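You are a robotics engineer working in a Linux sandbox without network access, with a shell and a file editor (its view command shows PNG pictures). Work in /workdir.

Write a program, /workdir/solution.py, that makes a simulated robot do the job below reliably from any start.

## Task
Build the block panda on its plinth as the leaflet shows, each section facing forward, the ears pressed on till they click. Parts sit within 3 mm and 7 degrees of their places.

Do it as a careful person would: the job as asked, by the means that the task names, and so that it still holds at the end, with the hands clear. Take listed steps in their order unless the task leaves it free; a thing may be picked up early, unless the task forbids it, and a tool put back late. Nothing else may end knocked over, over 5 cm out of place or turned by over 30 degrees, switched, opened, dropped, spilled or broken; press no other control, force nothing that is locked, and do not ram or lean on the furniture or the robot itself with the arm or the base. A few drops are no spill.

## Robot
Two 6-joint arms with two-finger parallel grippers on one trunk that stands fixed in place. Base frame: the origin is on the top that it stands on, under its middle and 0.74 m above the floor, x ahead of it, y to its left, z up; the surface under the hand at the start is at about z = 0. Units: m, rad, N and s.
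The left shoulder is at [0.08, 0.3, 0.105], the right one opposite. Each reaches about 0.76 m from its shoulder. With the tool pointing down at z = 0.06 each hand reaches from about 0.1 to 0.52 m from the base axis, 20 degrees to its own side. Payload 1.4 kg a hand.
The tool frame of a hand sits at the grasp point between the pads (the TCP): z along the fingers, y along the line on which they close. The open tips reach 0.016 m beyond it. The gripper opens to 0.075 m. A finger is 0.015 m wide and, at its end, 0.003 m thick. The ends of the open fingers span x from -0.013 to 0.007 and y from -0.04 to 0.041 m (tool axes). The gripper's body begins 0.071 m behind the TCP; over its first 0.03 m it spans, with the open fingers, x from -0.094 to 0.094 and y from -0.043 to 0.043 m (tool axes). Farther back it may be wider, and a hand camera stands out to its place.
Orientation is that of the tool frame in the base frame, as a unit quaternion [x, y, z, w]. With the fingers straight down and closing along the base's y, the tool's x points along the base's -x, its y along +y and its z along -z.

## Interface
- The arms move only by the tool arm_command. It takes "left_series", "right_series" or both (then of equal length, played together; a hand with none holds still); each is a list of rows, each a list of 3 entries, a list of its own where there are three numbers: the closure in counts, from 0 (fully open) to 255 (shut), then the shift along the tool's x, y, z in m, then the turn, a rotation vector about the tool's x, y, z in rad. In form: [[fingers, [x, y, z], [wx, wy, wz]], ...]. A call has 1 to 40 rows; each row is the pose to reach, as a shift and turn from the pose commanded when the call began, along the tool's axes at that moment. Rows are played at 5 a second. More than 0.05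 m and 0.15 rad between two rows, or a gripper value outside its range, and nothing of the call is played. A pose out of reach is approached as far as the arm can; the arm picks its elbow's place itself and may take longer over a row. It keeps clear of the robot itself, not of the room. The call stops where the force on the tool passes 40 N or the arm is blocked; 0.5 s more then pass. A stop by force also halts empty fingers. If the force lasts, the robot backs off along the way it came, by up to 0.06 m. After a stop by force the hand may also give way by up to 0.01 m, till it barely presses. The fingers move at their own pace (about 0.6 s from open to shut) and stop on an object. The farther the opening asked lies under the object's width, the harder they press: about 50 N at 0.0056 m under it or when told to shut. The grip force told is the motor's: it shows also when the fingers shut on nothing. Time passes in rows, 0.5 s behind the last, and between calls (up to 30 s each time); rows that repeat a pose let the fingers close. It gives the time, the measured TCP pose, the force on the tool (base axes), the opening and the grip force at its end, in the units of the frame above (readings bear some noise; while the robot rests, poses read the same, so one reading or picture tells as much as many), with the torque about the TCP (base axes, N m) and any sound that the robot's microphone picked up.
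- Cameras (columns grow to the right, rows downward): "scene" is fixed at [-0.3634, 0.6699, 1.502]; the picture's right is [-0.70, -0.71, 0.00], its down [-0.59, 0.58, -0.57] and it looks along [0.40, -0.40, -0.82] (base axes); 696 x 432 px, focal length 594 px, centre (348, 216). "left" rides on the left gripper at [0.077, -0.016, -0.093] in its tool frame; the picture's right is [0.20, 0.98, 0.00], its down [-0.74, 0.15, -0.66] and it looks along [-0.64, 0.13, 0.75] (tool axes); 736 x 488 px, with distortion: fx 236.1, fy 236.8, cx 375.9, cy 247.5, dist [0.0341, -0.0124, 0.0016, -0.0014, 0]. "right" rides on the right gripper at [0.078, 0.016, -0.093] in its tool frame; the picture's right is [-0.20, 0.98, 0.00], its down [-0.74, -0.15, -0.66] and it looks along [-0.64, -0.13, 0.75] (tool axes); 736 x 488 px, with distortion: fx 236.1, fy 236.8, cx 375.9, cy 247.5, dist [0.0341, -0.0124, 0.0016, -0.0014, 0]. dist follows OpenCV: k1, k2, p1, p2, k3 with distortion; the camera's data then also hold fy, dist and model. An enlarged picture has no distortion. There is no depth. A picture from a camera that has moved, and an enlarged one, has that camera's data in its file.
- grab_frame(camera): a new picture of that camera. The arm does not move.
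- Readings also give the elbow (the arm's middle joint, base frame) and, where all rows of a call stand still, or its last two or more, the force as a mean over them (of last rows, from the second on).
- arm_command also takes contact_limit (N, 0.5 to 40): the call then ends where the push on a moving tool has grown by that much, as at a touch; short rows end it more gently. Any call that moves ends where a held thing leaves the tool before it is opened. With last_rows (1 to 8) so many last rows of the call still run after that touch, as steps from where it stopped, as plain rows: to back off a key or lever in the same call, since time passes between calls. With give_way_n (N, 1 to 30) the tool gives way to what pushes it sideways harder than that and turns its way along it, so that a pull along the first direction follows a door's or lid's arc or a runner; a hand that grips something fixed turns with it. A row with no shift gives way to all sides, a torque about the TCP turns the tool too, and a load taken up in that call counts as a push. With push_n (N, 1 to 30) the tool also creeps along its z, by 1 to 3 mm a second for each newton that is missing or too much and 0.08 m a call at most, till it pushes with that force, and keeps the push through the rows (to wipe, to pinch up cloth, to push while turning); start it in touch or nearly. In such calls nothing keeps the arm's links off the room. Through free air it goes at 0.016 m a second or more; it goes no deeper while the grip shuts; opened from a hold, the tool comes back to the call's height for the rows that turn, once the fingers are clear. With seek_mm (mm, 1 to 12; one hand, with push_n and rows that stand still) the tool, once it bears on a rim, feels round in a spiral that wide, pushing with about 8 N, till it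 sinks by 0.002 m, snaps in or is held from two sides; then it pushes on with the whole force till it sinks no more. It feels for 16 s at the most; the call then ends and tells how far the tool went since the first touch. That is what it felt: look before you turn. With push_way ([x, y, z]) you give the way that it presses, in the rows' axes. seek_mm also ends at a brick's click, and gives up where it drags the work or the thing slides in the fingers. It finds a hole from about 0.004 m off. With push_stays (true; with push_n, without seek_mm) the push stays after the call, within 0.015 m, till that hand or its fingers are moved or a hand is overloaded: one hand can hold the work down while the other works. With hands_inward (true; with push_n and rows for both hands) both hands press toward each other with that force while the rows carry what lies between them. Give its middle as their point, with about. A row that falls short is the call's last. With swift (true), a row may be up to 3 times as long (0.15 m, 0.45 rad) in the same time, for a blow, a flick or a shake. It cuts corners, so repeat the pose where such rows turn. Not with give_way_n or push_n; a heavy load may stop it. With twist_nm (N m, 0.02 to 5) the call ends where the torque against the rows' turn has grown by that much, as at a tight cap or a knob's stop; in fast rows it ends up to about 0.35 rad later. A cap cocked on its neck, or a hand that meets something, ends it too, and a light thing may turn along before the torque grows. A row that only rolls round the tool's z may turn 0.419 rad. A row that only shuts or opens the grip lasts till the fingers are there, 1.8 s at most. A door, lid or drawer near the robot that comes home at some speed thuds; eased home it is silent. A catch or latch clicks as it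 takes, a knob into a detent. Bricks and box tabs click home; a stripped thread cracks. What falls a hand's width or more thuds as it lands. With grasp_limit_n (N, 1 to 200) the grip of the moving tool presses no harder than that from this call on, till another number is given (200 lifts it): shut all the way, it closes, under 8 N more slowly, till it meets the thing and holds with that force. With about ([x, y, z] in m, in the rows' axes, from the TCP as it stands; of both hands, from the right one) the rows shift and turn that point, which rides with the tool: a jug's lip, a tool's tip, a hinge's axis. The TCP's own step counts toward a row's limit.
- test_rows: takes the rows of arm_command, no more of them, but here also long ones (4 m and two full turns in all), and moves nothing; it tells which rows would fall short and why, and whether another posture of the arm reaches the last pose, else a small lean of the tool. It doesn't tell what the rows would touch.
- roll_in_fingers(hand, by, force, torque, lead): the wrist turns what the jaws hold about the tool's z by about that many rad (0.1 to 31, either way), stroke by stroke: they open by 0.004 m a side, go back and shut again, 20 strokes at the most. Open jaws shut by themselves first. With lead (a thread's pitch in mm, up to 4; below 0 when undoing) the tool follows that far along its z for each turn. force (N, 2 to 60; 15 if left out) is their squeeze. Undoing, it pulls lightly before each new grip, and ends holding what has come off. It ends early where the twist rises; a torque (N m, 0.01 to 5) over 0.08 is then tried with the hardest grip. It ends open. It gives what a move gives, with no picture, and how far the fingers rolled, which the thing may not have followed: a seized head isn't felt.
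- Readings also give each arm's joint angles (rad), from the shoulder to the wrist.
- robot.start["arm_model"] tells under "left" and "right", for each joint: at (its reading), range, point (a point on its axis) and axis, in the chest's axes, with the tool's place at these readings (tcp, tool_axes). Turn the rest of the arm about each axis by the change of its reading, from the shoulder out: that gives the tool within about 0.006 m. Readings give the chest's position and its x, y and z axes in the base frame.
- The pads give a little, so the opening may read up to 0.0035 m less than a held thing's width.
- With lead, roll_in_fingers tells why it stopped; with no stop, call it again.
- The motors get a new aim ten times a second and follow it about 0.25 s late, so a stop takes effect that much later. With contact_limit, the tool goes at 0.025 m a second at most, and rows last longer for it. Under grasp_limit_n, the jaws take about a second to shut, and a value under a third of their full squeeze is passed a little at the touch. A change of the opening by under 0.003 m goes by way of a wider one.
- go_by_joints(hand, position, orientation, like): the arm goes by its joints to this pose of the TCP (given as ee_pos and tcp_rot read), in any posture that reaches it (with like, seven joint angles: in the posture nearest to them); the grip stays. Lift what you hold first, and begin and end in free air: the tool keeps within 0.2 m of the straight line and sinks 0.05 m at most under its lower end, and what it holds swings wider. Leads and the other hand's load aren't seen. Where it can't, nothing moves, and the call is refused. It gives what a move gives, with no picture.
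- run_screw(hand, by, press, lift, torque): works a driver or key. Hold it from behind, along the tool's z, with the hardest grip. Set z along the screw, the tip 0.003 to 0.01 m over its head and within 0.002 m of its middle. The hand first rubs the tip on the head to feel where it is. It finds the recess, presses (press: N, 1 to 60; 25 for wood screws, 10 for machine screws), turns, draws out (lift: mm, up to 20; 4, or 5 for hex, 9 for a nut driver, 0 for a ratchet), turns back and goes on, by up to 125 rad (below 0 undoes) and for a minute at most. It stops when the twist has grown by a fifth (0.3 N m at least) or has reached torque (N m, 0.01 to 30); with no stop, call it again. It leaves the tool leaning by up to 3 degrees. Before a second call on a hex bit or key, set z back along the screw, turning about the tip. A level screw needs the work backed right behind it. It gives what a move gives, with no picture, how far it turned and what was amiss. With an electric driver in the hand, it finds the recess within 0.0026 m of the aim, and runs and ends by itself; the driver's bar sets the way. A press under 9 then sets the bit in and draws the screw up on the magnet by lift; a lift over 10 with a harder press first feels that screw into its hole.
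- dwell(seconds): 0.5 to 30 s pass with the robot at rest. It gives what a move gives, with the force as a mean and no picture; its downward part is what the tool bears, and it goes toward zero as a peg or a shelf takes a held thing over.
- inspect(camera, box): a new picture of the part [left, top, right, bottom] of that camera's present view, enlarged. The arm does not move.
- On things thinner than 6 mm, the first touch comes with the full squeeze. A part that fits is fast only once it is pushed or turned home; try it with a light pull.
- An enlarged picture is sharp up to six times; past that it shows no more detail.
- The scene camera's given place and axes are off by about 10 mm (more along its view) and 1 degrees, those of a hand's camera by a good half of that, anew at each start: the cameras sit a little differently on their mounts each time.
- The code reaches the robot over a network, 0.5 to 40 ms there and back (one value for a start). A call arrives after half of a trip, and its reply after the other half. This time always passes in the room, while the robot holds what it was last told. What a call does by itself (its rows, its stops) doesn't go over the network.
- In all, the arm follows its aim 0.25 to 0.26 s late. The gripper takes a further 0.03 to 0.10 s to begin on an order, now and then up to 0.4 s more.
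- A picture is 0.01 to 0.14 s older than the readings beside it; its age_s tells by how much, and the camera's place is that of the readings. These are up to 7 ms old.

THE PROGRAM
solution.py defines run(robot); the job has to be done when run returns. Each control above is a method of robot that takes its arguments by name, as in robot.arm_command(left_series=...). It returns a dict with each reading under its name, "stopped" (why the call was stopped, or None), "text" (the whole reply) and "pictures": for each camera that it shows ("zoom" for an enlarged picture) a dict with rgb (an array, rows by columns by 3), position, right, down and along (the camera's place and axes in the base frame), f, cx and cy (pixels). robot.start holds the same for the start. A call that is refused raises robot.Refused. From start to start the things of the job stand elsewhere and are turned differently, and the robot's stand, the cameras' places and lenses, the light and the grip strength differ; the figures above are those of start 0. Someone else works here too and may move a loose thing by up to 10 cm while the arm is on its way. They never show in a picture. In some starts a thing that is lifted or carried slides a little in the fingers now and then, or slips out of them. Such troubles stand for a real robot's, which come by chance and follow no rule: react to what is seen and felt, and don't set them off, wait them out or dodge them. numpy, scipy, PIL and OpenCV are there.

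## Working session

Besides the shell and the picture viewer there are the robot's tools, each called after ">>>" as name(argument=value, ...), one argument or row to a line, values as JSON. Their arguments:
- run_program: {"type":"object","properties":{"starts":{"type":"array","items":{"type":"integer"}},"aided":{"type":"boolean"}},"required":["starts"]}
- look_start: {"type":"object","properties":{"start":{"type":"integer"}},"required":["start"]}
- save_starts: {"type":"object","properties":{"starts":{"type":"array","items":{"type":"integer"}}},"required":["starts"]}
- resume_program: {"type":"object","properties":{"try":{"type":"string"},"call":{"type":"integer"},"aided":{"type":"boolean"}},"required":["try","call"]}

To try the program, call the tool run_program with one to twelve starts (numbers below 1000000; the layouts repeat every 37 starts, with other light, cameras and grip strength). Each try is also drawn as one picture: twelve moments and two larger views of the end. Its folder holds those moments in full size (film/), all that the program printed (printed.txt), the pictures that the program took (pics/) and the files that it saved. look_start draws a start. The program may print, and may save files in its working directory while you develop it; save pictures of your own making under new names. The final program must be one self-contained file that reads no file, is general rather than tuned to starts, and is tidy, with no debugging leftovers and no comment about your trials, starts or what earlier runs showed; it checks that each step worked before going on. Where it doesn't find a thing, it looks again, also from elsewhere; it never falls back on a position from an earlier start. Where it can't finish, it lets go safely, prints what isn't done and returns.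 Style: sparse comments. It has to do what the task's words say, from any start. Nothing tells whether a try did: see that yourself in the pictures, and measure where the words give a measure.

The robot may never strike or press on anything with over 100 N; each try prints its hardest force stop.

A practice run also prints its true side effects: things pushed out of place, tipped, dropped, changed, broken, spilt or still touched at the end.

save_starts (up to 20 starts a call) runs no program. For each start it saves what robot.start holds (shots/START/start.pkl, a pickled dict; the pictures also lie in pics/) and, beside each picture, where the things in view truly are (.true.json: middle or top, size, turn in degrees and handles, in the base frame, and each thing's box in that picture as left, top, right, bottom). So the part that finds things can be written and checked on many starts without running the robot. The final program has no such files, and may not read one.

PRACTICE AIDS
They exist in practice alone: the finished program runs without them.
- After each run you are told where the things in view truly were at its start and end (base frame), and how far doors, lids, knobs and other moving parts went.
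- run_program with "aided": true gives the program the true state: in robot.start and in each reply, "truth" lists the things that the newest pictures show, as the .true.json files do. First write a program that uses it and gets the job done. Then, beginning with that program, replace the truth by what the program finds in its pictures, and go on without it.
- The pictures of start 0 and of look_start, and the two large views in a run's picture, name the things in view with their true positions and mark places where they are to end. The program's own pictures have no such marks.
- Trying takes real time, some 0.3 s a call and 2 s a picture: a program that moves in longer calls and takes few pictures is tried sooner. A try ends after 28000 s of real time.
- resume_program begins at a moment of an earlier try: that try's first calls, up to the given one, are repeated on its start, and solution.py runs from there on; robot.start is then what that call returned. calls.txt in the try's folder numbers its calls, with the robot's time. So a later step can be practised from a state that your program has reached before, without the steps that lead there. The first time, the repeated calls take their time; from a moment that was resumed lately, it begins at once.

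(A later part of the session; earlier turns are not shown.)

```bash
cd /workdir; cat dev/env.py dev/x2.py dev/x3.py dev/fake.py dev/f1.py dev/v3.py dev/v4.py dev/c3.py dev/c4.py dev/sub.py; ls runs; du -sh runs; df -h /workdir | tail -1
```

```text
import glob,sys,pickle,os,time,json
os.environ["OPENBLAS_NUM_THREADS"]="1"
for _f in sorted(glob.glob('/workdir/src/*.py')): exec(compile(open(_f).read(),_f,'exec'),globals())
np.set_printoptions(precision=4,suppress=True,linewidth=170)
NAMES={'weighted plinth':'plinth','hip section':'hip','belly section':'belly','panda arm':'arm','panda leg':'leg','panda foot':'foot','shoulder section':'shoulder','panda scarf':'scarf','snout section':'snout','eye section':'eyes','head top':'head','panda ear':'ear'}
def true_pose(t):
    k=NAMES[t['name']];s=SHAPES[k];M=frame(t['centre'])@turn(2,t['yaw']*DEG)
    hz=(s.lo[2]+s.hi[2]+(PEG_HEIGHT if len(s.pegs) else 0))/2
    return k,M@shift(-s.middle[0],-s.middle[1],-hz)
def pic_view(c):
    K=np.array([[c['f'],0,c['cx']],[0,c.get('fy',c['f']),c['cy']],[0,0,1]]);rgb=c['rgb']
    if 'dist' in c: rgb=cv2.undistort(rgb,K,np.array(c['dist']))
    return View(rgb,K,frame(c['position'],Rotation.from_matrix(np.c_[c['right'],c['down'],c['along']]).as_matrix()))
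def overlay(view,bodies,fine=True,gam=.7,col=(255,0,255),mode='body'):
    d=Drawing(view,bodies,fine);g=d.group[d.face]
    if mode=='body': g=(d.body[d.face]+1)*64+d.colour[g]*2+(d.kind[g]==0)*(g>0)
    g=g.astype(np.uint16);e=cv2.dilate(g,np.ones((2,2)))!=cv2.erode(g,np.ones((2,2)))
    o=((view.rgb/255.)**gam*255).astype(np.uint8);o[e]=o[e]*.35+np.array(col)*.65;return o
def sheet(ims,n=4,path='/workdir/m.png',size=None):
    if size: ims=[cv2.resize(i,size,interpolation=cv2.INTER_AREA) for i in ims]
    ims=ims+[ims[0]*0]*(-len(ims)%n)
    cv2.imwrite(path,np.vstack([np.hstack(ims[i:i+n]) for i in range(0,len(ims),n)])[...,::-1])
def label(im,s,y=18):
    im=np.ascontiguousarray(im);cv2.putText(im,s,(4,y),0,.55,(0,0,0),3);cv2.putText(im,s,(4,y),0,.55,(255,255,0),1);return im
def fmt(d): return np.r_[d[:3]/MM,d[3:]/DEG].round(2)
exec(open('/workdir/dev/lay.py').read())
import re,traceback
LOG=[]
def start_no(): return int(re.search(r'start(\d+)',os.getcwd()).group(1))
def wrap(cls,name,after):
    f=getattr(cls,name) if cls else globals()[name]
    def g(*a,**k):
        t=time.time();r=f(*a,**k);after(r,time.time()-t,*a,**k);return r
    if cls: setattr(cls,name,g)
    else: globals()[name]=g
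def pack(v): return (np.clip(v.rgb,0,255).astype(np.uint8),v.K,v.pose.copy(),v.valid>.5)
def kind_of(s): return next((k for k in SHAPES if SHAPES[k] is s),None)
def on_guess(r,dt,view,*a): 
    LOG.append(('guess',pack(view),a[:5],[(kind_of(s),M) for s,M in a[5]],a[6],[(g.score,g.kind,g.rigid.pose,tuple(g.match)) for g in r]))
    say(' guess %d %.1fs'%(len(LOG)-1,dt),'tipped'*(len(a[3])>1),a[0][:2].round(2),[(g.kind,round(g.score),np.round(g.match[:3],2).tolist()) for g in r[:2]])
def say(*a):
    with open('detail.txt','a') as f: print(*a,file=f)
wrap(None,'guesses',on_guess)
wrap(Sight,'overview',lambda r,dt,s,arm: LOG.append(('frame',pack(r),arm.hand,arm.reading,[(t.kind,t.pose) for t in s.room.things])))
wrap(Sight,'forget',lambda r,dt,s,t: say('FORGET',t.kind,t.middle()))
wrap(Sight,'second_look',lambda r,dt,s,t: say('second look',t.kind,round(t.lead)))
wrap(Arm,'find_mount',lambda r,dt,arm,views: LOG.append(('mount',[pack(v) for v in views],arm.mount,arm.gap)))
wrap(Sight,'travel',lambda r,dt,s,arm,q,*a,**k: say('travel %.1fs'%dt,arm.hand,arm.tool()[:3,3].round(2),fmt(offset(arm.tool(q),arm.tool())).round(1)))
def compare(room):
    T=[true_pose(t) for t in layout(start_no()%37) if t['name'] in NAMES];out=[];E=[]
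    for t in room.things:
        k,M=min(T,key=lambda a:norm(apply(a[1],SHAPES[a[0]].middle)-t.middle()));d=min([offset(M@W,t.pose) for W in [HERE]+[HALF_TURN]*(k in SYMMETRIC)],key=lambda d:norm(d[3:]))
        if k!=t.kind or norm(d[:3])>.006 or norm(d[3:])>4*DEG: out.append((t.kind,k,t.middle().round(2).tolist(),fmt(d).round().tolist()))
        else: E.append(fmt(d))
    print('n',len(room.things),'max err',abs(np.array(E)).max(0).round(1),'bad',out,'mat',room.mat[:2,3].round(3),'leaf',room.leaflet[:2,3].round(3))
def run(robot):
    open('detail.txt','w');t0=time.time()
    arms=[Arm(robot,h) for h in HANDS];room=Room()
    for a,b in zip(arms,arms[::-1]): a.other=b
    S=Sight(room,arms,Planner(room,arms))
    try:
        S.survey()
        compare(room);print('views',sum(l[0]=='frame' for l in LOG),'real %.0f'%(time.time()-t0),S.missing(),[(a.offsets/DEG).round(1) for a in arms])
        for s in S.sightings: say(s.arm.hand,s.thing.kind,fmt(offset(s.thing.pose,s.arm.camera(s.reading)@s.relative)))
    except Exception: traceback.print_exc(file=sys.stdout)
    pickle.dump(LOG,open('log.pkl','wb'))
_run=run
exec(open('/workdir/dev/x2.py').read().split("def ru"+"n(")[0])
class Dump(list):
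    def append(s,x):
        with open('log.pks','ab') as f: pickle.dump(x,f)
        list.append(s,(x[0],))
LOG=Dump()
def pack(v): return (cv2.imencode('.jpg',np.clip(v.rgb,0,255).astype(np.uint8),[1,98,cv2.IMWRITE_JPEG_SAMPLING_FACTOR,cv2.IMWRITE_JPEG_SAMPLING_FACTOR_444])[1],v.K,v.pose.copy(),cv2.imencode('.png',np.uint8(v.valid>.5))[1])
class Counted:
    def __init__(s,r): s.r=r;s.n=0;s.start=r.start;s.Refused=r.Refused
    def __getattr__(s,k):
        def f(**a): s.n+=1;return getattr(s.r,k)(**a)
        return f
def on_play(r,dt,arm,path,**o):
    R=arm.reply;say('  play',arm.hand[0],len(path),{k:np.round(v,1).tolist() for k,v in o.items()} or '','err',fmt(offset(arm.tool(path[-1]),arm.tool())).round(1),'F',np.round(R[arm.hand+'_ft_force']),'gap %.1f'%(arm.gap/MM),'STOP '+r[:70] if r else '',{k:v for k,v in R.items() if k not in KEYS and 'allow' not in k and 'mean f' not in k} or '')
    if 'click' in R['text'] or 'thud' in R['text'] or 'push_n' in o: say('     TEXT',' | '.join(l for l in R['text'].split('\n') if not re.match(r'\s*(left_|right_|chest|time)',l)))
wrap(Arm,'play',on_play)
wrap(Job,'see_stack',lambda r,dt,job,arm,thing,n,first=False: say(' see %.1fs'%dt,thing.kind,fmt(offset(HERE,inv(r[1])@r[0])).round(1),'own',fmt(offset(job.room.place(n),r[1]))[[0,1,2,5]].round(1)))
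_refit=refit
def refit(view,rigid,others,starts,*a):
    p=rigid.pose;t=time.time();r=_refit(view,rigid,others,starts,*a)
    LOG.append(('refit',pack(view),[(kind_of(s),M) for s,M in rigid.placed()+others],len(rigid.bodies),p,rigid.pose,rigid.belief));say('  refit %d %.1fs'%(len(LOG)-1,time.time()-t),kind_of(rigid.bodies[0][0]),np.round(r[:3],2),fmt(offset(p,rigid.pose)).round(1))
    return r
wrap(Planner,'next_move',lambda p,dt,*a: say('PLAN %.1fs'%dt,p and (p.thing.kind,p.arm.hand,p.final,CARES.index(p.care),round(p.hold['width']/MM),'tilt',round(tilt_of(p.thing.pose@p.hold['pose'])/DEG),round(tilt_of(p.goal@p.hold['pose'])/DEG))))
wrap(Job,'take',lambda r,dt,job,p: say(' grip',fmt(offset(inv(p.hold['pose']),job.load.grip))))
wrap(Sight,'admit',lambda r,dt,s,arm,g,lead: say('ADMIT',g.kind,r.middle().round(3),round(min(lead,1e6)),'' if r.upright() else 'TIPPED'))
Trouble.__init__=lambda s,m: (Exception.__init__(s,m),say('TROUBLE',m))[0]
def save(job):
    r=job.room;st=dict(call=ROBOT.n,things=[(t.kind,t.pose,t.step,t.lead,t.looks) for t in r.things],room=(r.mat,r.leaflet,r.floor),arms=[(a.offsets,a.mount,a.gains,a.counts,a.K,a.size) for a in job.arms],wanted=job.sight.wanted)
    pickle.dump(st,open('state%d.pkl'%ROBOT.n,'wb'));say('STATE call',ROBOT.n,'built',len(r.built()),'t',round(job.arms[0].reply['time']),round(job.arms[1].reply['time']))
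def restore(S):
    st=pickle.load(open(RESUME,'rb'));r=S.room
    for k,p,s,l,n in st['things']:
        t=Thing(k,p);t.step,t.lead,t.looks=s,l,n;r.things.append(t)
        if k=='plinth': r.plinth=t
    r.mat,r.leaflet,r.floor=st['room'];S.wanted=st['wanted'];S.learning=False;ROBOT.n=st['call']
    for a,x in zip(S.arms,st['arms']): a.offsets,a.mount,a.gains,a.counts,a.K,a.size=x;a.take_in(a.reply)
_adv=Job.advance
def advance(job,n):
    save(job)
    if n>LAST: raise KeyError('last')
    return _adv(job,n)
Job.advance=advance
if RESUME: Sight.survey=restore
else: wrap(Sight,'survey',lambda r,dt,S: (compare(S.room),print('survey views',sum(l[0]=='frame' for l in LOG),'real %.0f'%dt)))
def run(robot):
    global KEYS,ROBOT
    open('detail.txt','w');open('log.pks','w');t0=time.time();KEYS=set(robot.start)|{'stopped'};ROBOT=Counted(robot)
    if RESUME:
        d=pickle.load(open('/workdir/shots/0/start.pkl','rb'));ROBOT.start=dict(robot.start,pictures=d['pictures'])
    try: _run(ROBOT)
    except Exception: traceback.print_exc(limit=-4,file=sys.stdout)
    print('real %.0f'%(time.time()-t0),'calls',ROBOT.n)
"""A kinematic stand-in robot, only to shake out the program's logic offline."""
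exec(open('/workdir/dev/t12.py').read().split("if __name__")[0].replace("exec(open('/workdir/dev/env.py').read());",""))
RGB={WHITE:(215,208,190),BLACK:(52,53,49),RED:(175,55,45),YELLOW:(200,150,30),GREY:(130,126,118),BROWN:(122,88,60),MAT:(72,100,72),WOOD:(178,155,118),OTHER:(190,190,185)}
def box_shape(lo,hi,col):
    s=Shape();ring=np.array([[lo[0],lo[1]],[hi[0],lo[1]],[hi[0],hi[1]],[lo[0],hi[1]]]);s.boxes.append([lo,hi]);s.add(np.c_[ring,[hi[2]]*4],col,0,(9,9,0))
    for k in range(4): s.add(upright_quad(ring[k],ring[(k+1)%4],lo[2],hi[2]),col,2+k,(9,9,0))
    return s.finish()
class Fake:
    class Refused(Exception): pass
    def __init__(s,st,seed=0):
        s.rng=rng=np.random.default_rng(seed);s.room=room_of(st);s.start=d=pickle.load(open(f'/workdir/shots/{st}/start.pkl','rb'));s.t=0;s.calls=0
        s.q={h:np.delete(d[h+'_joint angles'],2) for h in HANDS};s.off={h:rng.normal(size=6)*2*DEG for h in HANDS};s.gap=dict.fromkeys(HANDS,.075);s.held={}
        s.mount={h:nudge(inv(links(h,s.q[h])[-1])@pic_view(d['pictures'][h]).pose,rng.normal(size=6)*[.003,.003,.003,.008,.008,.008]) for h in HANDS}
        s.K=pic_view(d['pictures']['left']).K;s.leaf=[(box_shape((0,y,z),(.005,y+.042,z+.03),WHITE),s.room.leaflet@turn(1,LEAFLET_LEAN)) for y in np.arange(-.21,.2,.042) for z in np.arange(0,.29,.03)];s.hook=None;s.worst=1
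    def tool(s,h): return links(h,s.q[h]+s.off[h])[-1]
    def draw(s,h,K,R=np.eye(3)):
        v=View(np.zeros((488,736,3),np.float32),K,s.tool(h)@s.mount[h]@frame(R=R));px=np.moveaxis(np.indices((488,736))[::-1],0,-1)
        g=v.on_level(px,.009);im=np.empty((488,736,3),np.float32);im[:]=RGB[WOOD];im[(abs(apply(inv(s.room.mat),g))[...,:2]<MAT_SIZE[:2]/2).all(2)]=RGB[MAT];im[(g[...,0]<-.08)|(g[...,0]>.74)]=RGB[OTHER]
        im[v.cover([solid(s.room.leaflet@turn(1,LEAFLET_LEAN),(0,-.21,0),(.004,.21,.3))])]=RGB[WHITE]
        d=Drawing(v,[t.body() for t in s.room.things]+[(f,s.tool(h)@M) for f,M in fingers(s.gap[h])],True,2)
        tab=np.float32([np.array(RGB[c])*(1 if k==0 or k==26 else .55+.37*((k*7)%11)/11) for c,k in zip(d.colour,d.kind)])[d.group][d.face]
        a=cv2.resize(np.float32(d.face>0),(736,488),interpolation=cv2.INTER_AREA)[...,None];tab[d.face==0]=0
        im=im*(1-a)+cv2.resize(tab,(736,488),interpolation=cv2.INTER_AREA);im=smooth(im,.7)+s.rng.standard_normal(im.shape,np.float32)*2
        s.calls+=1
        return dict(rgb=np.clip(im,0,255).astype(np.uint8),f=K[0,0],cx=K[0,2],cy=K[1,2])
    def grab_frame(s,camera): K=s.K.copy();K[1,1]=K[0,0];return dict(pictures={camera:s.draw(camera,K)})
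    def inspect(s,camera,box):
        k=736/(box[2]-box[0]);K=np.array([[s.K[0,0]*k,0,(s.K[0,2]-box[0])*k],[0,s.K[0,0]*k,(s.K[1,2]-box[1])*k],[0,0,1]]);return dict(pictures={'zoom':s.draw(camera,K)})
    def reply(s,stopped=None):
        r=dict(stopped=stopped,time=s.t,text='');s.calls+=1
        for h in HANDS: r.update({h+'_joint angles':np.insert(s.q[h],2,0),h+'_finger_gap':s.gap[h],h+'_ft_force':[0,0,0],h+'_finger_force':50.*(h in s.held)})
        return r
    def dwell(s,seconds): s.t+=seconds;return s.reply()
    def arm_command(s,left_series=None,right_series=None,**o):
        h,rows=('left',left_series) if left_series else ('right',right_series);A=links(h,s.q[h])[-1];last=HERE;assert 0<len(rows)<=40
        if s.hook: s.hook(s)
        for c,p,w in rows:
            M=frame(p,rot(w));d=offset(last,M);last=M;s.t+=.2
            if norm(d[:3])>.05 or norm(d[3:])>.15: raise s.Refused(str(d))
            q=joints_for(h,A@M)
            if np.isfinite(q).all(): s.q[h]=np.clip(q,JOINT_LOW,JOINT_HIGH)
            want=.075*(1-c/255);T=s.tool(h)
            if h in s.held:
                t,G=s.held[h];t.pose=T@G
                if 'contact_limit' in o:
                    B=moved(t.pose,balls(skin(t.shape.lo+[.008,.008,0],t.shape.hi-[.008,.008,0],.008),0));S=np.array([x for u in s.room.things if u is not t for x in solids(u.shape,u.pose)[:len(u.shape.boxes)]]+mat_solids(s.room.mat)+STAND[:1]);e=clearance(B,S)-.0005*0
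                    if e<-.0005:
                        s.q[h]=joints_for(h,shift(z=-e-.0005)@T)-s.off[h];t.pose=s.tool(h)@G;r=s.reply('contact');r['text']='click'*(t.kind=='ear');return r
                if want>s.gap[h]: 
                    del s.held[h];t.pose=frame(t.middle())@turn(2,heading(t.pose))@frame(-t.shape.middle) if t.upright() else t.pose
            if h not in s.held:
                if want<s.gap[h]-.001:
                    for t in s.room.things:
                        a,b=spans(t.shape,(inv(t.pose)@T)[None],PAD[None]);a,b=a[0,0],b[0,0]
                        if -s.gap[h]/2-.002<a<b<s.gap[h]/2+.002 and b-a>want:
                            t.pose=frame(-T[:3,1]*(a+b)/2)@t.pose;s.held[h]=t,inv(T)@t.pose;want=b-a
                s.gap[h]=want
            B=moved(T,hand_balls(h,s.gap[h]));e=clearance(B,s.room.obstacles([t for t,_ in s.held.values()]))
            if e<-.003 and e<s.worst-.002: s.worst=e;print('  FAKE touch %.1f'%(e/MM),h,T[:3,3].round(3))
        s.t+=.5
        return s.reply()
exec(open('/workdir/solution.py').read());exec(open('/workdir/dev/fake.py').read())
st=int(sys.argv[1]);os.makedirs(f'/tmp/f_start{st}',exist_ok=True);os.chdir(f'/tmp/f_start{st}');R=Fake(st,int(sys.argv[2]) if sys.argv[2:] else 0);t0=time.time();run(R)
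print([(R.off[h]/DEG).round(1) for h in HANDS],R.t,R.calls,time.time()-t0)
exec(open('/workdir/dev/env.py').read())
def unpack(p): return View(cv2.imdecode(p[0],1).astype(np.float32),p[1],p[2],cv2.imdecode(p[3],0).astype(np.float32))
def load(run):
    L=[];f=open((run if run[0]=='/' else glob.glob(f'/workdir/runs/{run}*')[0])+'/log.pks','rb')
    while True:
        try: L.append(pickle.load(f))
        except EOFError: return L
if sys.argv[0].endswith('v3.py'):
  L=load(sys.argv[1]);ims=[];sz=int(sys.argv[2])
  for n in [int(a) for a in sys.argv[3:]]:
    l=L[abs(n)];v=unpack(l[1]);v.rgb*=(.6+.4*v.valid[...,None]);k=sz/v.size[0];v=v.scaled(k) 
    B=[(SHAPES[k],M) for k,M in l[2]] if l[0]=='refit' else [(SHAPES[g[1]],g[2]) for g in l[5][:1]] if l[0]=='guess' else [(SHAPES[k],M) for k,M in l[4]]
    o=overlay(v,B if n>=0 and B else [(SHAPES['ear'],shift(z=-9))],False)
    ims.append(label(cv2.resize(o,(sz,sz*o.shape[0]//o.shape[1])),f'{n}'))
  h=max(len(i) for i in ims);sheet([np.pad(i,((0,h-len(i)),(0,0),(0,0))) for i in ims],min(len(ims),max(1,1500//sz)))
exec(open('/workdir/dev/v3.py').read().split("if sys.argv")[0])
L=load(sys.argv[1]);ims=[]
for n in map(int,sys.argv[3:]):
    l=L[n];v=unpack(l[1]);B=[(SHAPES[k],M) for k,M in l[2]];s,M=B[0];r=float(sys.argv[2]);v=v.facing(apply(M,s.middle),r,r/245)
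    t=Template(v,B,[],1.,True);back=np.linalg.inv(OPPONENT).T
    ims+=[((np.clip(a,0,255)/255)**.55*255).astype(np.uint8) for a in (v.rgb,t.drawn@back)]+[overlay(v,B,True,.55)]
sheet(ims,3)
exec(open('/workdir/dev/v3.py').read().split("if sys.argv")[0])
cv2.setNumThreads(1)
if not os.path.exists('/tmp/bench.pkl'):
  by=collections.defaultdict(list);rng=np.random.default_rng(0);V=[]
  for r in ('015_start0','015_start1'):
    for n,l in enumerate(load(r)):
        if l[0]=='refit' and l[3]==1 and l[2][0][0]!='plinth' and n<593: by[l[2][0][0],abs(l[1][1][0,2]-l[1][1][1,2])<1].append((r,n,l))
  for k,ls in by.items():
    for i in rng.permutation(len(ls))[:5 if k[1] else 2]:
        r_,n,l=ls[i];v=unpack(l[1]);o=[(SHAPES[a],M) for a,M in l[2][1:]];F=[]
        for j in range(10):
            r=Rigid(l[5],[(SHAPES[k[0]],HERE)],spread(6,4));r.pose=nudge(r.pose,rng.normal(size=6)*np.r_[[.002]*3,[.02]*3]*(j>1))
            align(v,[r],o,[COARSE,ROUGH,[]][j%3]+MIDDLE*(j>0)+FINE*3);m=match(v,r.placed(),o);F.append((m.misfit,m,r.pose))
        _,m,M=min(F,key=lambda f:f[0]);V.append((r_,n,l,M,m.edges));print(k,n,round(m.edges,2),fmt(offset(l[5],M)).round(1),sum(apart(f[2],M)<.001 for f in F),flush=True)
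  pickle.dump(V,open('/tmp/bench.pkl','wb'))
exec(open('/workdir/dev/v3.py').read().split("if sys.argv")[0])
cv2.setNumThreads(1)
V=pickle.load(open('/tmp/bench.pkl','rb'))
R1=[(.25,1,False,False,3)];R2=[(.25,1,True,False,3)]
S={'mid+fine':MIDDLE+FINE,'rough+mid+fine':ROUGH+MIDDLE+FINE,'coarse+mid+fine':COARSE+MIDDLE+FINE,'r1':R1+MIDDLE+FINE,'rough+r1':ROUGH+R1+MIDDLE+FINE,'coarse+r1':COARSE+R1+MIDDLE+FINE,'rough+r2':ROUGH+R2+MIDDLE+FINE,'rough r1 m1 f1':ROUGH+R1+MIDDLE[1:]+FINE[1:]}
for name in list(S)[int(sys.argv[1])::2]:
    rng=np.random.default_rng(0);E=[];t=time.time()
    for r_,n,l,M,e in V:
        if e<.24: continue
        v=unpack(l[1]);o=[(SHAPES[a],P) for a,P in l[2][1:]];row=[]
        for size in (0,.002,.003):
            r=Rigid(M,[(SHAPES[l[2][0][0]],HERE)],spread(6,3));r.pose=nudge(M,rng.normal(size=6)*np.r_[[size]*3,[size*10]*3]);align(v,[r],o,S[name]);row.append(apart(r.pose,M)/MM)
        E.append(row)
    E=np.array(E);print(name,'%.2fs'%((time.time()-t)/E.size),'median',np.median(E,0).round(2),'>1mm',(E>1).mean(0).round(2),'>2.5',(E>2.5).mean(0).round(2),flush=True)
def sub(f,a,b):
    f='/workdir/'+f;s=open(f).read();assert s.count(a)==1,(f,a,s.count(a));open(f,'w').write(s.replace(a,b))
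def between(f,a,b,new):
    f='/workdir/'+f;s=open(f).read();i=s.index(a);j=s.index(b,i+1) if b else len(s);open(f,'w').write(s[:i]+new+s[j:])
002_start1
003_start1
004_start1
005_start11
005_start9
006_start14
006_start15
006_start16
006_start3
006_start5
006_start6
007_start1
008_start1
009_start0
010_start0
011_start0
011_start8
012_start0
013_start0
013_start1
014_start0
014_start1
015_start0
015_start1
fake
2.1G	runs
/dev/vda        252G  3.8G   78G   5% /
```

View /workdir/runs/015_start1/film.png

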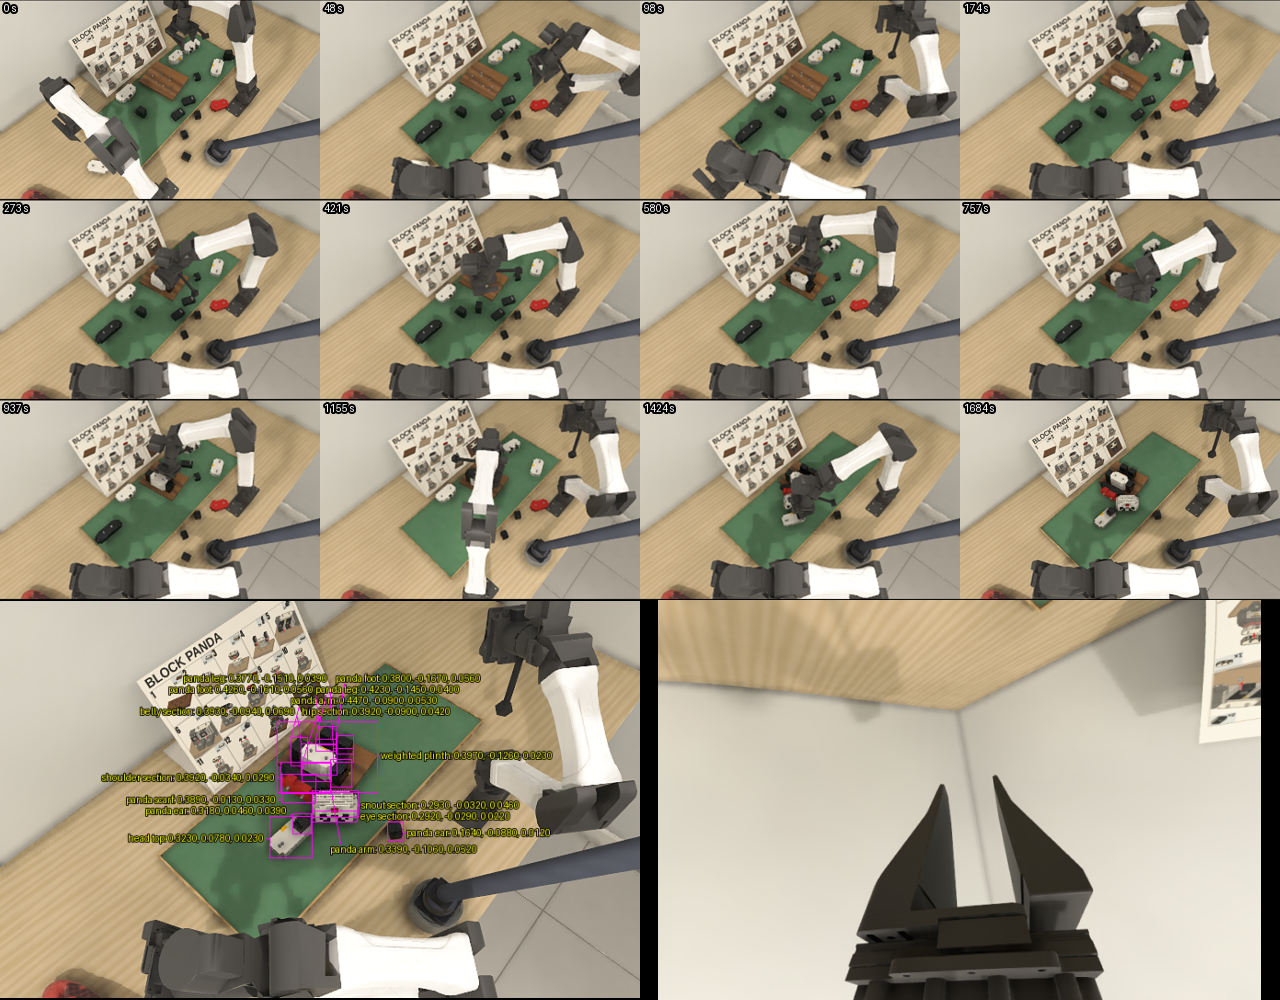

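```bash
cd /workdir; grep -n "STATE\|PLAN\|TROUBLE" runs/015_start1/detail.txt | cut -c1-130 | head -90
```

```text
108:STATE call 78 built 1 t 100 125
109:PLAN 0.1s ('hip', 'left', True, 0, 40, 'tilt', 36, 37)
140:STATE call 97 built 2 t 158 134
141:PLAN 0.1s ('belly', 'right', True, 0, 48, 'tilt', 18, 18)
179:STATE call 119 built 3 t 165 194
180:PLAN 0.5s ('arm', 'right', True, 0, 32, 'tilt', 24, 25)
208:TROUBLE the arm does not sit in its place
213:STATE call 140 built 3 t 165 224
214:PLAN 0.5s ('arm', 'right', True, 0, 32, 'tilt', 20, 18)
247:TROUBLE the arm does not sit in its place
252:STATE call 164 built 3 t 165 253
253:PLAN 0.5s ('arm', 'right', True, 0, 32, 'tilt', 26, 25)
285:TROUBLE the arm does not sit in its place
290:STATE call 187 built 3 t 165 282
291:PLAN 0.5s ('arm', 'right', True, 0, 32, 'tilt', 26, 24)
319:TROUBLE the arm does not sit in its place
324:STATE call 208 built 3 t 165 308
325:PLAN 0.5s ('arm', 'right', True, 0, 32, 'tilt', 20, 19)
359:TROUBLE the arm does not sit in its place
364:STATE call 233 built 3 t 165 336
365:PLAN 0.5s ('arm', 'right', True, 0, 32, 'tilt', 20, 19)
397:TROUBLE the arm does not sit in its place
402:STATE call 256 built 3 t 165 364
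403:PLAN 0.5s ('arm', 'right', True, 0, 32, 'tilt', 26, 25)
431:TROUBLE the arm does not sit in its place
435:STATE call 276 built 3 t 165 388
436:PLAN 0.5s ('arm', 'right', True, 0, 32, 'tilt', 26, 25)
464:TROUBLE the arm has slid too far in the fingers
477:STATE call 304 built 3 t 165 421
478:PLAN 0.8s ('arm', 'right', True, 0, 32, 'tilt', 24, 25)
506:TROUBLE the arm does not sit in its place
510:STATE call 324 built 3 t 165 447
511:PLAN 0.5s ('arm', 'right', True, 0, 32, 'tilt', 26, 25)
540:TROUBLE the arm does not sit in its place
544:STATE call 345 built 3 t 165 471
545:PLAN 0.6s ('arm', 'right', True, 0, 32, 'tilt', 26, 25)
573:TROUBLE the arm does not sit in its place
577:STATE call 365 built 3 t 165 494
578:PLAN 0.5s ('arm', 'right', True, 0, 32, 'tilt', 20, 19)
606:STATE call 382 built 4 t 165 515
607:PLAN 0.2s ('arm', 'right', True, 0, 32, 'tilt', 18, 19)
635:STATE call 399 built 5 t 165 543
636:PLAN 0.3s ('leg', 'right', True, 0, 32, 'tilt', 19, 18)
665:TROUBLE the leg does not sit in its place
669:STATE call 420 built 5 t 165 576
670:PLAN 0.2s ('leg', 'right', True, 0, 32, 'tilt', 16, 17)
740:TROUBLE the leg does not go onto its pegs
753:STATE call 471 built 5 t 165 647
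754:PLAN 0.3s ('leg', 'right', True, 0, 32, 'tilt', 18, 17)
782:TROUBLE the leg does not sit in its place
786:STATE call 491 built 5 t 165 680
787:PLAN 0.2s ('leg', 'right', True, 0, 32, 'tilt', 22, 23)
794:TROUBLE the leg is not where it was
825:STATE call 514 built 5 t 165 722
826:PLAN 0.2s ('leg', 'right', True, 0, 32, 'tilt', 18, 17)
837:TROUBLE the leg does not lie in the fingers as it should
850:STATE call 534 built 5 t 165 757
851:PLAN 0.3s ('leg', 'right', True, 0, 32, 'tilt', 16, 18)
879:TROUBLE the leg does not sit in its place
883:STATE call 554 built 5 t 165 786
884:PLAN 0.3s ('leg', 'right', True, 0, 32, 'tilt', 16, 17)
952:TROUBLE the leg does not go onto its pegs
965:STATE call 604 built 5 t 165 860
966:PLAN 0.2s ('leg', 'right', True, 0, 32, 'tilt', 17, 17)
998:TROUBLE the leg does not sit in its place
1002:STATE call 626 built 5 t 165 895
1003:PLAN 0.2s ('leg', 'right', True, 0, 32, 'tilt', 17, 17)
1060:TROUBLE the leg does not go onto its pegs
1073:STATE call 669 built 5 t 165 965
1074:PLAN 0.3s ('leg', 'right', True, 0, 32, 'tilt', 17, 17)
1107:STATE call 689 built 6 t 165 995
1108:PLAN 0.1s ('leg', 'right', True, 0, 32, 'tilt', 17, 18)
1136:STATE call 706 built 7 t 165 1020
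1137:PLAN 0.4s ('foot', 'right', True, 0, 32, 'tilt', 11, 12)
1165:STATE call 723 built 8 t 165 1046
1166:PLAN 0.1s ('foot', 'right', True, 0, 32, 'tilt', 5, 6)
1202:STATE call 744 built 9 t 165 1074
1203:PLAN 0.1s ('shoulder', 'left', True, 0, 40, 'tilt', 42, 43)
1210:TROUBLE the shoulder is not where it was
1216:STATE call 751 built 9 t 1089 1078
1217:PLAN 0.1s ('shoulder', 'left', True, 0, 40, 'tilt', 42, 43)
1222:TROUBLE the shoulder is not where it was
1228:STATE call 757 built 9 t 1098 1078
1229:PLAN 0.1s ('shoulder', 'left', True, 0, 40, 'tilt', 43, 43)
1234:TROUBLE the shoulder is not where it was
1240:STATE call 763 built 9 t 1106 1078
1241:PLAN 0.1s ('shoulder', 'left', True, 0, 40, 'tilt', 43, 43)
1270:STATE call 781 built 10 t 1137 1078
1271:PLAN 1.9s ('scarf', 'left', False, 0, 40, 'tilt', 24, 24)
1279:TROUBLE the fingers do not get round the scarf
```

```bash
cd /workdir; n=$(grep -n "PLAN.*'ear'" runs/015_start1/detail.txt | head -1 | cut -d: -f1); grep -n "PLAN.*'ear'\|heard" runs/015_start1/detail.txt | cut -c1-200; m=$(grep -n "snap" runs/015_start1/detail.txt | head -1 | cut -d: -f1); sed -n "$((m-24)),$((m+14))p" runs/015_start1/detail.txt | cut -c1-220
```

```text
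1490:PLAN 0.2s ('ear', 'right', True, 0, 24, 'tilt', 32, 29)
1509:  play r 6 {'contact_limit': 12} err [ 0.7  1.2  2.1  0.2 -0.4 -0. ] F [0. 2. 7.] gap 23.4  {'heard': 'snap'}
1546:PLAN 0.3s ('ear', 'right', True, 0, 24, 'tilt', 25, 24)
1605:PLAN 0.2s ('ear', 'right', True, 0, 24, 'tilt', 25, 24)
1623:PLAN 0.3s ('ear', 'right', True, 0, 24, 'tilt', 25, 24)
1639:PLAN 0.3s ('ear', 'right', True, 0, 24, 'tilt', 25, 24)
1665:PLAN 0.3s ('ear', 'right', True, 0, 24, 'tilt', 25, 24)
1750:PLAN 0.3s ('ear', 'right', True, 0, 24, 'tilt', 25, 24)
1764:PLAN 0.2s ('ear', 'right', True, 0, 24, 'tilt', 25, 24)
1782:PLAN 0.3s ('ear', 'right', True, 0, 24, 'tilt', 25, 24)
1796:PLAN 0.2s ('ear', 'right', True, 0, 24, 'tilt', 25, 24)
1809:PLAN 0.3s ('ear', 'right', True, 0, 24, 'tilt', 25, 24)
1823:PLAN 0.3s ('ear', 'right', True, 0, 24, 'tilt', 25, 24)
  play r 4  err [ 1.1 -0.8 -2.5  0.3  0.2 -0.1] F [-3. -2. -1.] gap 58.4  
  refit 589 0.2s plinth [0.62 0.98 0.25] [ 0.6 -0.8 -0.3 -0.3 -0.1 -0.2]
  refit 590 0.9s head [1.04 0.98 0.25] [ 1.6 -1.9 -1.   0.3 -0.5 -0.5]
 see 2.8s head [-0.4 -0.6 -0.1  0.7 -1.1  0.8] own [ 0.5 -0.  -0.  -0.6]
STATE call 931 built 14 t 1274 1381
PLAN 0.2s ('ear', 'right', True, 0, 24, 'tilt', 32, 29)
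  play r 31  err [-2.2 -0.4  1.9 -0.2  0.1  0. ] F [2. 2. 2.] gap 33.3  
travel 5.4s right [0.16 0.02 0.06] [-2.2 -0.4  1.9 -0.2  0.1  0. ]
  refit 592 0.2s ear [1.07 0.95 0.42] [ 0.4 -0.3  0.6  0.4 -1.2  0. ]
  play r 2 {'contact_limit': 20} err [-0.1  0.4  0.4 -0.   0.2  0.1] F [-0.  1.  1.] gap 33.3  
  play r 5 {'contact_limit': 14} err [-0.1  0.5 -1.1  0.   0.2  0.2] F [-0.  0.  0.] gap 33.3  
  play r 3  err [-0.5 -1.1 -1.2  0.2 -0.1 -0. ] F [0. 1. 0.] gap 23.4  
  play r 4  err [ 0.9  0.4  0.2  0.3 -0.1 -0. ] F [ 0. -2. -2.] gap 23.4  
  refit 593 0.2s ear [0.9  0.98 0.48] [-0.7  0.8  0.1 -1.1 -1.   0.5]
 grip [-1.37 -0.19 -0.82 -0.21  0.23  0.23]
  play r 30  err [-0.8 -1.2  1.8 -0.4 -0.  -0.3] F [-0. -0.  1.] gap 23.4  
travel 10.7s right [ 0.36 -0.1   0.24] [-0.8 -1.2  1.8 -0.4 -0.  -0.3]
  refit 594 0.3s plinth [0.94 0.99 0.28] [ 0.9 -0.3 -0.8 -0.   0.1 -0.3]
  refit 595 0.2s ear [0.94 0.97 0.43] [ 0.4  0.1 -0.4 -0.   0.3 -0. ]
 see 2.5s ear [-1.1 -0.4 26.  -0.4  0.6 -0.3] own [-0.3 -0.7  0.   0.2]
  play r 3 {'contact_limit': 20} err [-0.2  0.5 -0.7 -0.1 -0.   0.2] F [-1. -0.  0.] gap 23.4  
  refit 596 0.3s plinth [0.92 0.99 0.26] [0.1 0.4 0.9 0.1 0.1 0.1]
  refit 597 0.2s ear [0.94 0.95 0.37] [ 0.2  0.1 -0.5 -0.   0.1 -0. ]
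 see 2.4s ear [-0.6 -0.2 10.8 -0.2 -0.4 -0. ] own [-0.1 -0.3  0.   0.3]
  play r 6 {'contact_limit': 12} err [ 0.7  1.2  2.1  0.2 -0.4 -0. ] F [0. 2. 7.] gap 23.4  {'heard': 'snap'}
  refit 598 0.3s plinth [0.9  0.99 0.3 ] [-0.3  0.3  0.3 -0.1  0.1  0.1]
  refit 599 0.2s ear [0.93 0.96 0.44] [-0.4 -0.   0.1  0.  -0.1 -0. ]
 see 1.9s ear [ 0.6  0.  -0.8  0.2 -0.4  0.3] own [-0.1  0.5 -0.  -0.2]
  play r 10 {'push_n': 20, 'push_way': [0.5, 0.0, 0.9]} err [ 0.4 -0.3 -3.9  0.8 -1.4  0.2] F [-5. -2. 20.] gap 23.4  
     TEXT right joints allow a turn about the tool's z of: [1.571, -2.618]
  play r 10 {'push_n': 30, 'push_way': [0.5, 0.0, 0.9]} err [ 1.  -0.1 -5.9  0.2 -1.1  0. ] F [-11.  -3.  28.] gap 23.4  
     TEXT right joints allow a turn about the tool's z of: [1.571, -2.618]
  refit 600 1.3s plinth [0.9  0.96 0.03] [-0.5 -1.2 -0.6  0.2  0.8 -0.6]
TROUBLE the plinth is not where it was
  play r 3  err [ 0.2  0.1  0.1  0.  -0.   0. ] F [-11.  -4.  27.] gap 23.4  
  play r 4  err [  1.2  -0.2 -15.6  -1.2   2.2  -0.1] F [-3. -3. -2.] gap 23.4  
  play r 16  err [-2.4  1.3  1.   0.4  0.5 -0.4] F [0. 1. 3.] gap 23.4  
travel 21.2s right [0.27 0.02 0.06] [-2.4  1.3  1.   0.4  0.5 -0.4]
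  play r 3 {'contact_limit': 20} err [ 4.4 10.2  8.1  2.7 -1.2  0. ] F [-2. -2.  8.] gap 23.4  
```

```bash
cd /workdir; sed -n 179,212p runs/015_start1/detail.txt | cut -c1-200; sed -n 669,745p runs/015_start1/detail.txt | grep -v refit | cut -c1-170
```

```text
STATE call 119 built 3 t 165 194
PLAN 0.5s ('arm', 'right', True, 0, 32, 'tilt', 24, 25)
  play r 16  err [-1.3  0.3  2.2 -0.   0.2 -0.4] F [ 0. -0.  1.] gap 40.6  
travel 5.2s right [ 0.25 -0.45  0.09] [-1.3  0.3  2.2 -0.   0.2 -0.4]
  refit 90 0.1s arm [1.05 0.95 0.41] [ 0.1 -0.2  2.2 -0.7 -0.5 -0.3]
  play r 2 {'contact_limit': 20} err [ 0.5 -0.2 -0.7  0.1 -0.  -0. ] F [-1. -1. -2.] gap 40.6  
  play r 7 {'contact_limit': 14} err [ 0.4 -0.2 -0.5  0.1 -0.  -0. ] F [-0.  0.  3.] gap 40.6  
  play r 3  err [-0.4  0.3 -0.1  0.1  0.1  0. ] F [ 1. -0.  0.] gap 31.1  
  play r 4  err [-0.5 -0.2 -0.  -0.  -0.  -0.1] F [-1.  2. -1.] gap 31.1  
  refit 91 0.4s arm [0.96 0.97 0.42] [-0.1  0.1 -0.8  0.5  1.3 -0.8]
 grip [ 0.43 -0.33  0.03  0.01  0.58 -0.03]
  play r 19  err [-1.4 -0.2 -0.6 -0.2  0.1 -0.1] F [-0.  0.  1.] gap 31.1  
travel 10.2s right [ 0.33 -0.1   0.09] [-1.4 -0.2 -0.6 -0.2  0.1 -0.1]
  refit 92 0.3s plinth [0.71 0.96 0.32] [ 0.4 -0.7 -0.  -0.3 -0.3 -0.1]
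  refit 93 0.2s arm [0.96 0.98 0.45] [-0.4  0.   0.2  0.  -0.4 -0. ]
 see 1.8s arm [-12.4   0.4  23.5   0.2   0.    0. ] own [ 0.2 -0.   0.1 -0. ]
  play r 3 {'contact_limit': 20} err [ 0.2 -0.2 -0.4  0.1  0.   0. ] F [-2. -2. -1.] gap 31.1  
  refit 94 0.3s plinth [0.75 0.96 0.28] [-0.1  0.4  0.3 -0.  -0.  -0. ]
  refit 95 0.3s arm [0.97 0.98 0.39] [-0.4 -0.   0.2 -0.  -0.1 -0. ]
 see 1.8s arm [ 0.2 -0.6 11.7  0.1  0.1  0.1] own [ 0.2  0.   0.1 -0.1]
  play r 6 {'contact_limit': 12} err [-0.5  0.6  3.3  0.  -0.3  0.2] F [-1. -1.  8.] gap 31.1  
  refit 96 0.3s plinth [0.74 0.96 0.3 ] [-0.3  0.9 -0.7  0.1 -0.1  0. ]
  refit 97 0.3s arm [0.96 0.98 0.47] [-0.4  0.   0.7  0.1 -0.7 -0. ]
 see 2.0s arm [ 0.  -0.2  1.8 -0.1 -1.1  0.1] own [-0.   0.   0.   0.1]
  play r 3  err [-0.4 -0.3  0.   0.  -0.   0. ] F [-0.  0.  0.] gap 41.3  
  play r 5  err [ 1.7  0.6 -5.1 -0.1  0.2  0. ] F [ 1.  0. -1.] gap 41.3  
  refit 98 0.3s plinth [0.79 0.97 0.3 ] [-0.3 -0.6 -0.4  0.2 -0.1  0. ]
  refit 99 0.3s arm [1.04 0.96 0.4 ] [-1.9 -0.1  1.4  0.7  0.7  0.2]
 see 2.0s arm [-1.1  0.3  3.4  0.2 -0.6  0. ] own [ 0.  -0.   0.1  0. ]
TROUBLE the arm does not sit in its place
  play r 4  err [-0.2 -0.2  1.6  0.1 -0.2 -0. ] F [-0. -2. -0.] gap 41.3  
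  play r 9  err [-0.7  0.3  0.6 -0.2  0.   0.2] F [-4. -3. -3.] gap 74.9  
travel 1.5s right [ 0.41 -0.1   0.16] [-0.7  0.3  0.6 -0.2  0.   0.2]
  refit 100 1.1s plinth [0.82 0.98 0.36] [ 0.6 -2.6  0.2  0.2  0.6 -0.4]
STATE call 420 built 5 t 165 576
PLAN 0.2s ('leg', 'right', True, 0, 32, 'tilt', 16, 17)
  play r 9  err [-1.3  0.6  1.2  0.3  0.3 -0.4] F [3. 1. 1.] gap 40.9  
travel 1.6s right [ 0.38 -0.16  0.09] [-1.3  0.6  1.2  0.3  0.3 -0.4]
 guess 277 1.3s  [ 0.32 -0.13] [('snout', -50542, [0.39, 0.77, 0.08]), ('snout', -51220, [0.34, 0.73, 0.04])]
 guess 278 2.6s tipped [ 0.32 -0.13] [('head', -50444, [0.39, 0.78, 0.06]), ('snout', -50991, [0.45, 0.77, 0.0])]
  play r 2 {'contact_limit': 20} err [ 0.2 -0.3 -0.5 -0.2 -0.  -0.1] F [2. 1. 1.] gap 40.9  
  play r 6 {'contact_limit': 14} err [ 0.  -0.4  1.  -0.1 -0.1 -0.1] F [ 0. -0.  0.] gap 40.9  
  play r 3  err [ 0.1  0.  -0.2 -0.   0.1  0.2] F [-2. -1.  1.] gap 31.5  
  play r 4  err [-0.   0.4 -2.4 -0.   0.1  0.1] F [-0. -1. -2.] gap 31.5  
 grip [ 0.64  0.52 -0.5  -0.5  -2.5  -0.17]
  play r 3  err [ 0.1  1.5  2.3  0.4  0.  -0.1] F [-3. -1. -2.] gap 31.5  
travel 1.9s right [ 0.39 -0.16  0.07] [ 0.1  1.5  2.3  0.4  0.  -0.1]
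 see 1.9s leg [ 1.2 -8.4 27.1  0.6  0.3  0.3] own [-0.3  0.2 -0.3 -0. ]
  play r 3 {'contact_limit': 20} err [ 0.4 -1.4  0.7  0.1  0.   0.1] F [1. 0. 3.] gap 31.5  
  play r 2 {'contact_limit': 20} err [-0.3 -1.9 -0.1 -0.1  0.1  0. ] F [ 4. -1.  6.] gap 31.5  
 see 2.9s leg [ 0.3 -2.3 13.2  0.3  0.  -0.4] own [-0.3  0.3 -0.4  0.1]
  play r 2 {'contact_limit': 20} err [ 0.8 -0.7  1.6 -0.7 -0.6 -0.2] F [-2. -2.  5.] gap 31.5  
  play r 2 {'contact_limit': 20} err [ 1.1 -1.1  1.1 -0.2 -0.7  0.1] F [ 2. -1.  9.] gap 31.5  
 see 2.7s leg [ 0.7 -1.9 13.6 -0.5 -0.5  0. ] own [-0.1  0.3 -0.3  0. ]
  play r 2 {'contact_limit': 20} err [ 0.2 -0.6  0.5 -0.5 -0.1 -0.1] F [-2. -4.  7.] gap 31.5  
 see 2.8s leg [ 0.8 -1.5 13.6 -0.4 -0.  -0. ] own [-0.3  0.3 -0.4  0. ]
  play r 2 {'contact_limit': 20} err [ 0.6 -0.9  1.  -0.   0.  -0. ] F [-1. -3. 10.] gap 31.5  
  play r 2 {'contact_limit': 20} err [-1.1 -0.4 -3.  -0.3  0.5  0.1] F [ 1. -3.  4.] gap 31.5  
 see 2.0s leg [-1.3 -1.7  8.8 -0.3  0.5  0.3] own [-0.2  0.3 -0.3 -0. ]
  play r 2 {'contact_limit': 20} err [-1.2 -1.8 -2.8 -0.2  0.2  0.1] F [ 1. -2. -1.] gap 31.5  
  play r 2 {'contact_limit': 20} err [-0.5 -1.2  0.3 -0.4  0.4  0.1] F [-1. -2. -1.] gap 31.5  
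 see 1.9s leg [-1.  -1.  12.1 -0.5  0.5  0.2] own [-0.2  0.2 -0.3 -0. ]
  play r 7 {'contact_limit': 12} err [-0.7 -2.5  9.  -0.8 -0.  -0.5] F [-0. -2.  2.] gap 31.5 STOP stopped in row 6 (right hand): the force on the tool changed by as muc 
 see 2.2s leg [-1.3 -3.3  5.  -3.5  0.3 -0.7] own [-0.2  0.2 -0.3 -0. ]
  play r 3 {'contact_limit': 20} err [-0.8 -2.  -2.3 -0.9  0.2 -0.1] F [-0. -0. -2.] gap 31.5  
  play r 2 {'contact_limit': 20} err [-0.2  0.5  0.9  0.2 -0.   0. ] F [2. 0. 1.] gap 31.5  
 see 3.7s leg [-0.   0.9 13.1  0.6  0.   0.1] own [-0.3  0.2 -0.3  0. ]
  play r 7 {'contact_limit': 12} err [-0.6 -0.3 14.3  0.6  0.1 -0.2] F [-2. -2.  0.] gap 31.5 STOP stopped in row 4 (right hand): the force on the tool changed by as muc 
 see 3.7s leg [-0.6  1.1 12.2  1.1  0.1 -0.2] own [-0.3  0.2 -0.5  0. ]
  play r 2 {'contact_limit': 20} err [-0.3  0.9  0.2  0.4  0.  -0.1] F [-2. -1.  0.] gap 31.5  
 see 2.8s leg [-0.4  1.3 12.7  1.   0.1 -0.1] own [-0.3  0.2 -0.4  0. ]
  play r 7 {'contact_limit': 12} err [-1.   0.5 15.1  0.9  0.3 -0.1] F [1. 0. 2.] gap 31.5 STOP stopped in row 3 (right hand): the force on the tool changed by as muc {'s
 see 2.9s leg [-0.5  1.6 12.4  1.   0.2 -0.1] own [-0.3  0.2 -0.5  0. ]
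  play r 2 {'contact_limit': 20} err [ 0.1  1.  -0.3 -0.2  0.2  0.2] F [-2. -1.  2.] gap 31.5  
 see 2.0s leg [-0.1  1.2 12.7 -0.   0.3  0.2] own [-0.3  0.2 -0.4 -0. ]
  play r 7 {'contact_limit': 12} err [-0.4  0.  15.9  0.1  0.4 -0. ] F [-5. -1.  0.] gap 31.5 STOP stopped in row 3 (right hand): the force on the tool changed by as muc 
 see 2.8s leg [-0.3  1.2 12.6  0.1  0.3  0.2] own [-0.3  0.2 -0.4 -0. ]
TROUBLE the leg does not go onto its pegs
  play r 3  err [-0.1  0.2  0.2 -0.1 -0.2  0. ] F [-2. -0.  1.] gap 31.5  
  play r 4  err [ 0.3  0.9 -2.2 -0.3  0.   0.2] F [ 0. -0. -2.] gap 31.5  
  play r 19  err [ 0.4 -0.9  2.4  0.  -0.3  0.2] F [1. 0. 1.] gap 31.5  
travel 4.9s right [ 0.38 -0.28  0.06] [ 0.4 -0.9  2.4  0.  -0.3  0.2]
  play r 3 {'contact_limit': 20} err [ 0.5  0.5  0.4 -0.2  0.   0. ] F [-0. -0.  1.] gap 31.5  
```

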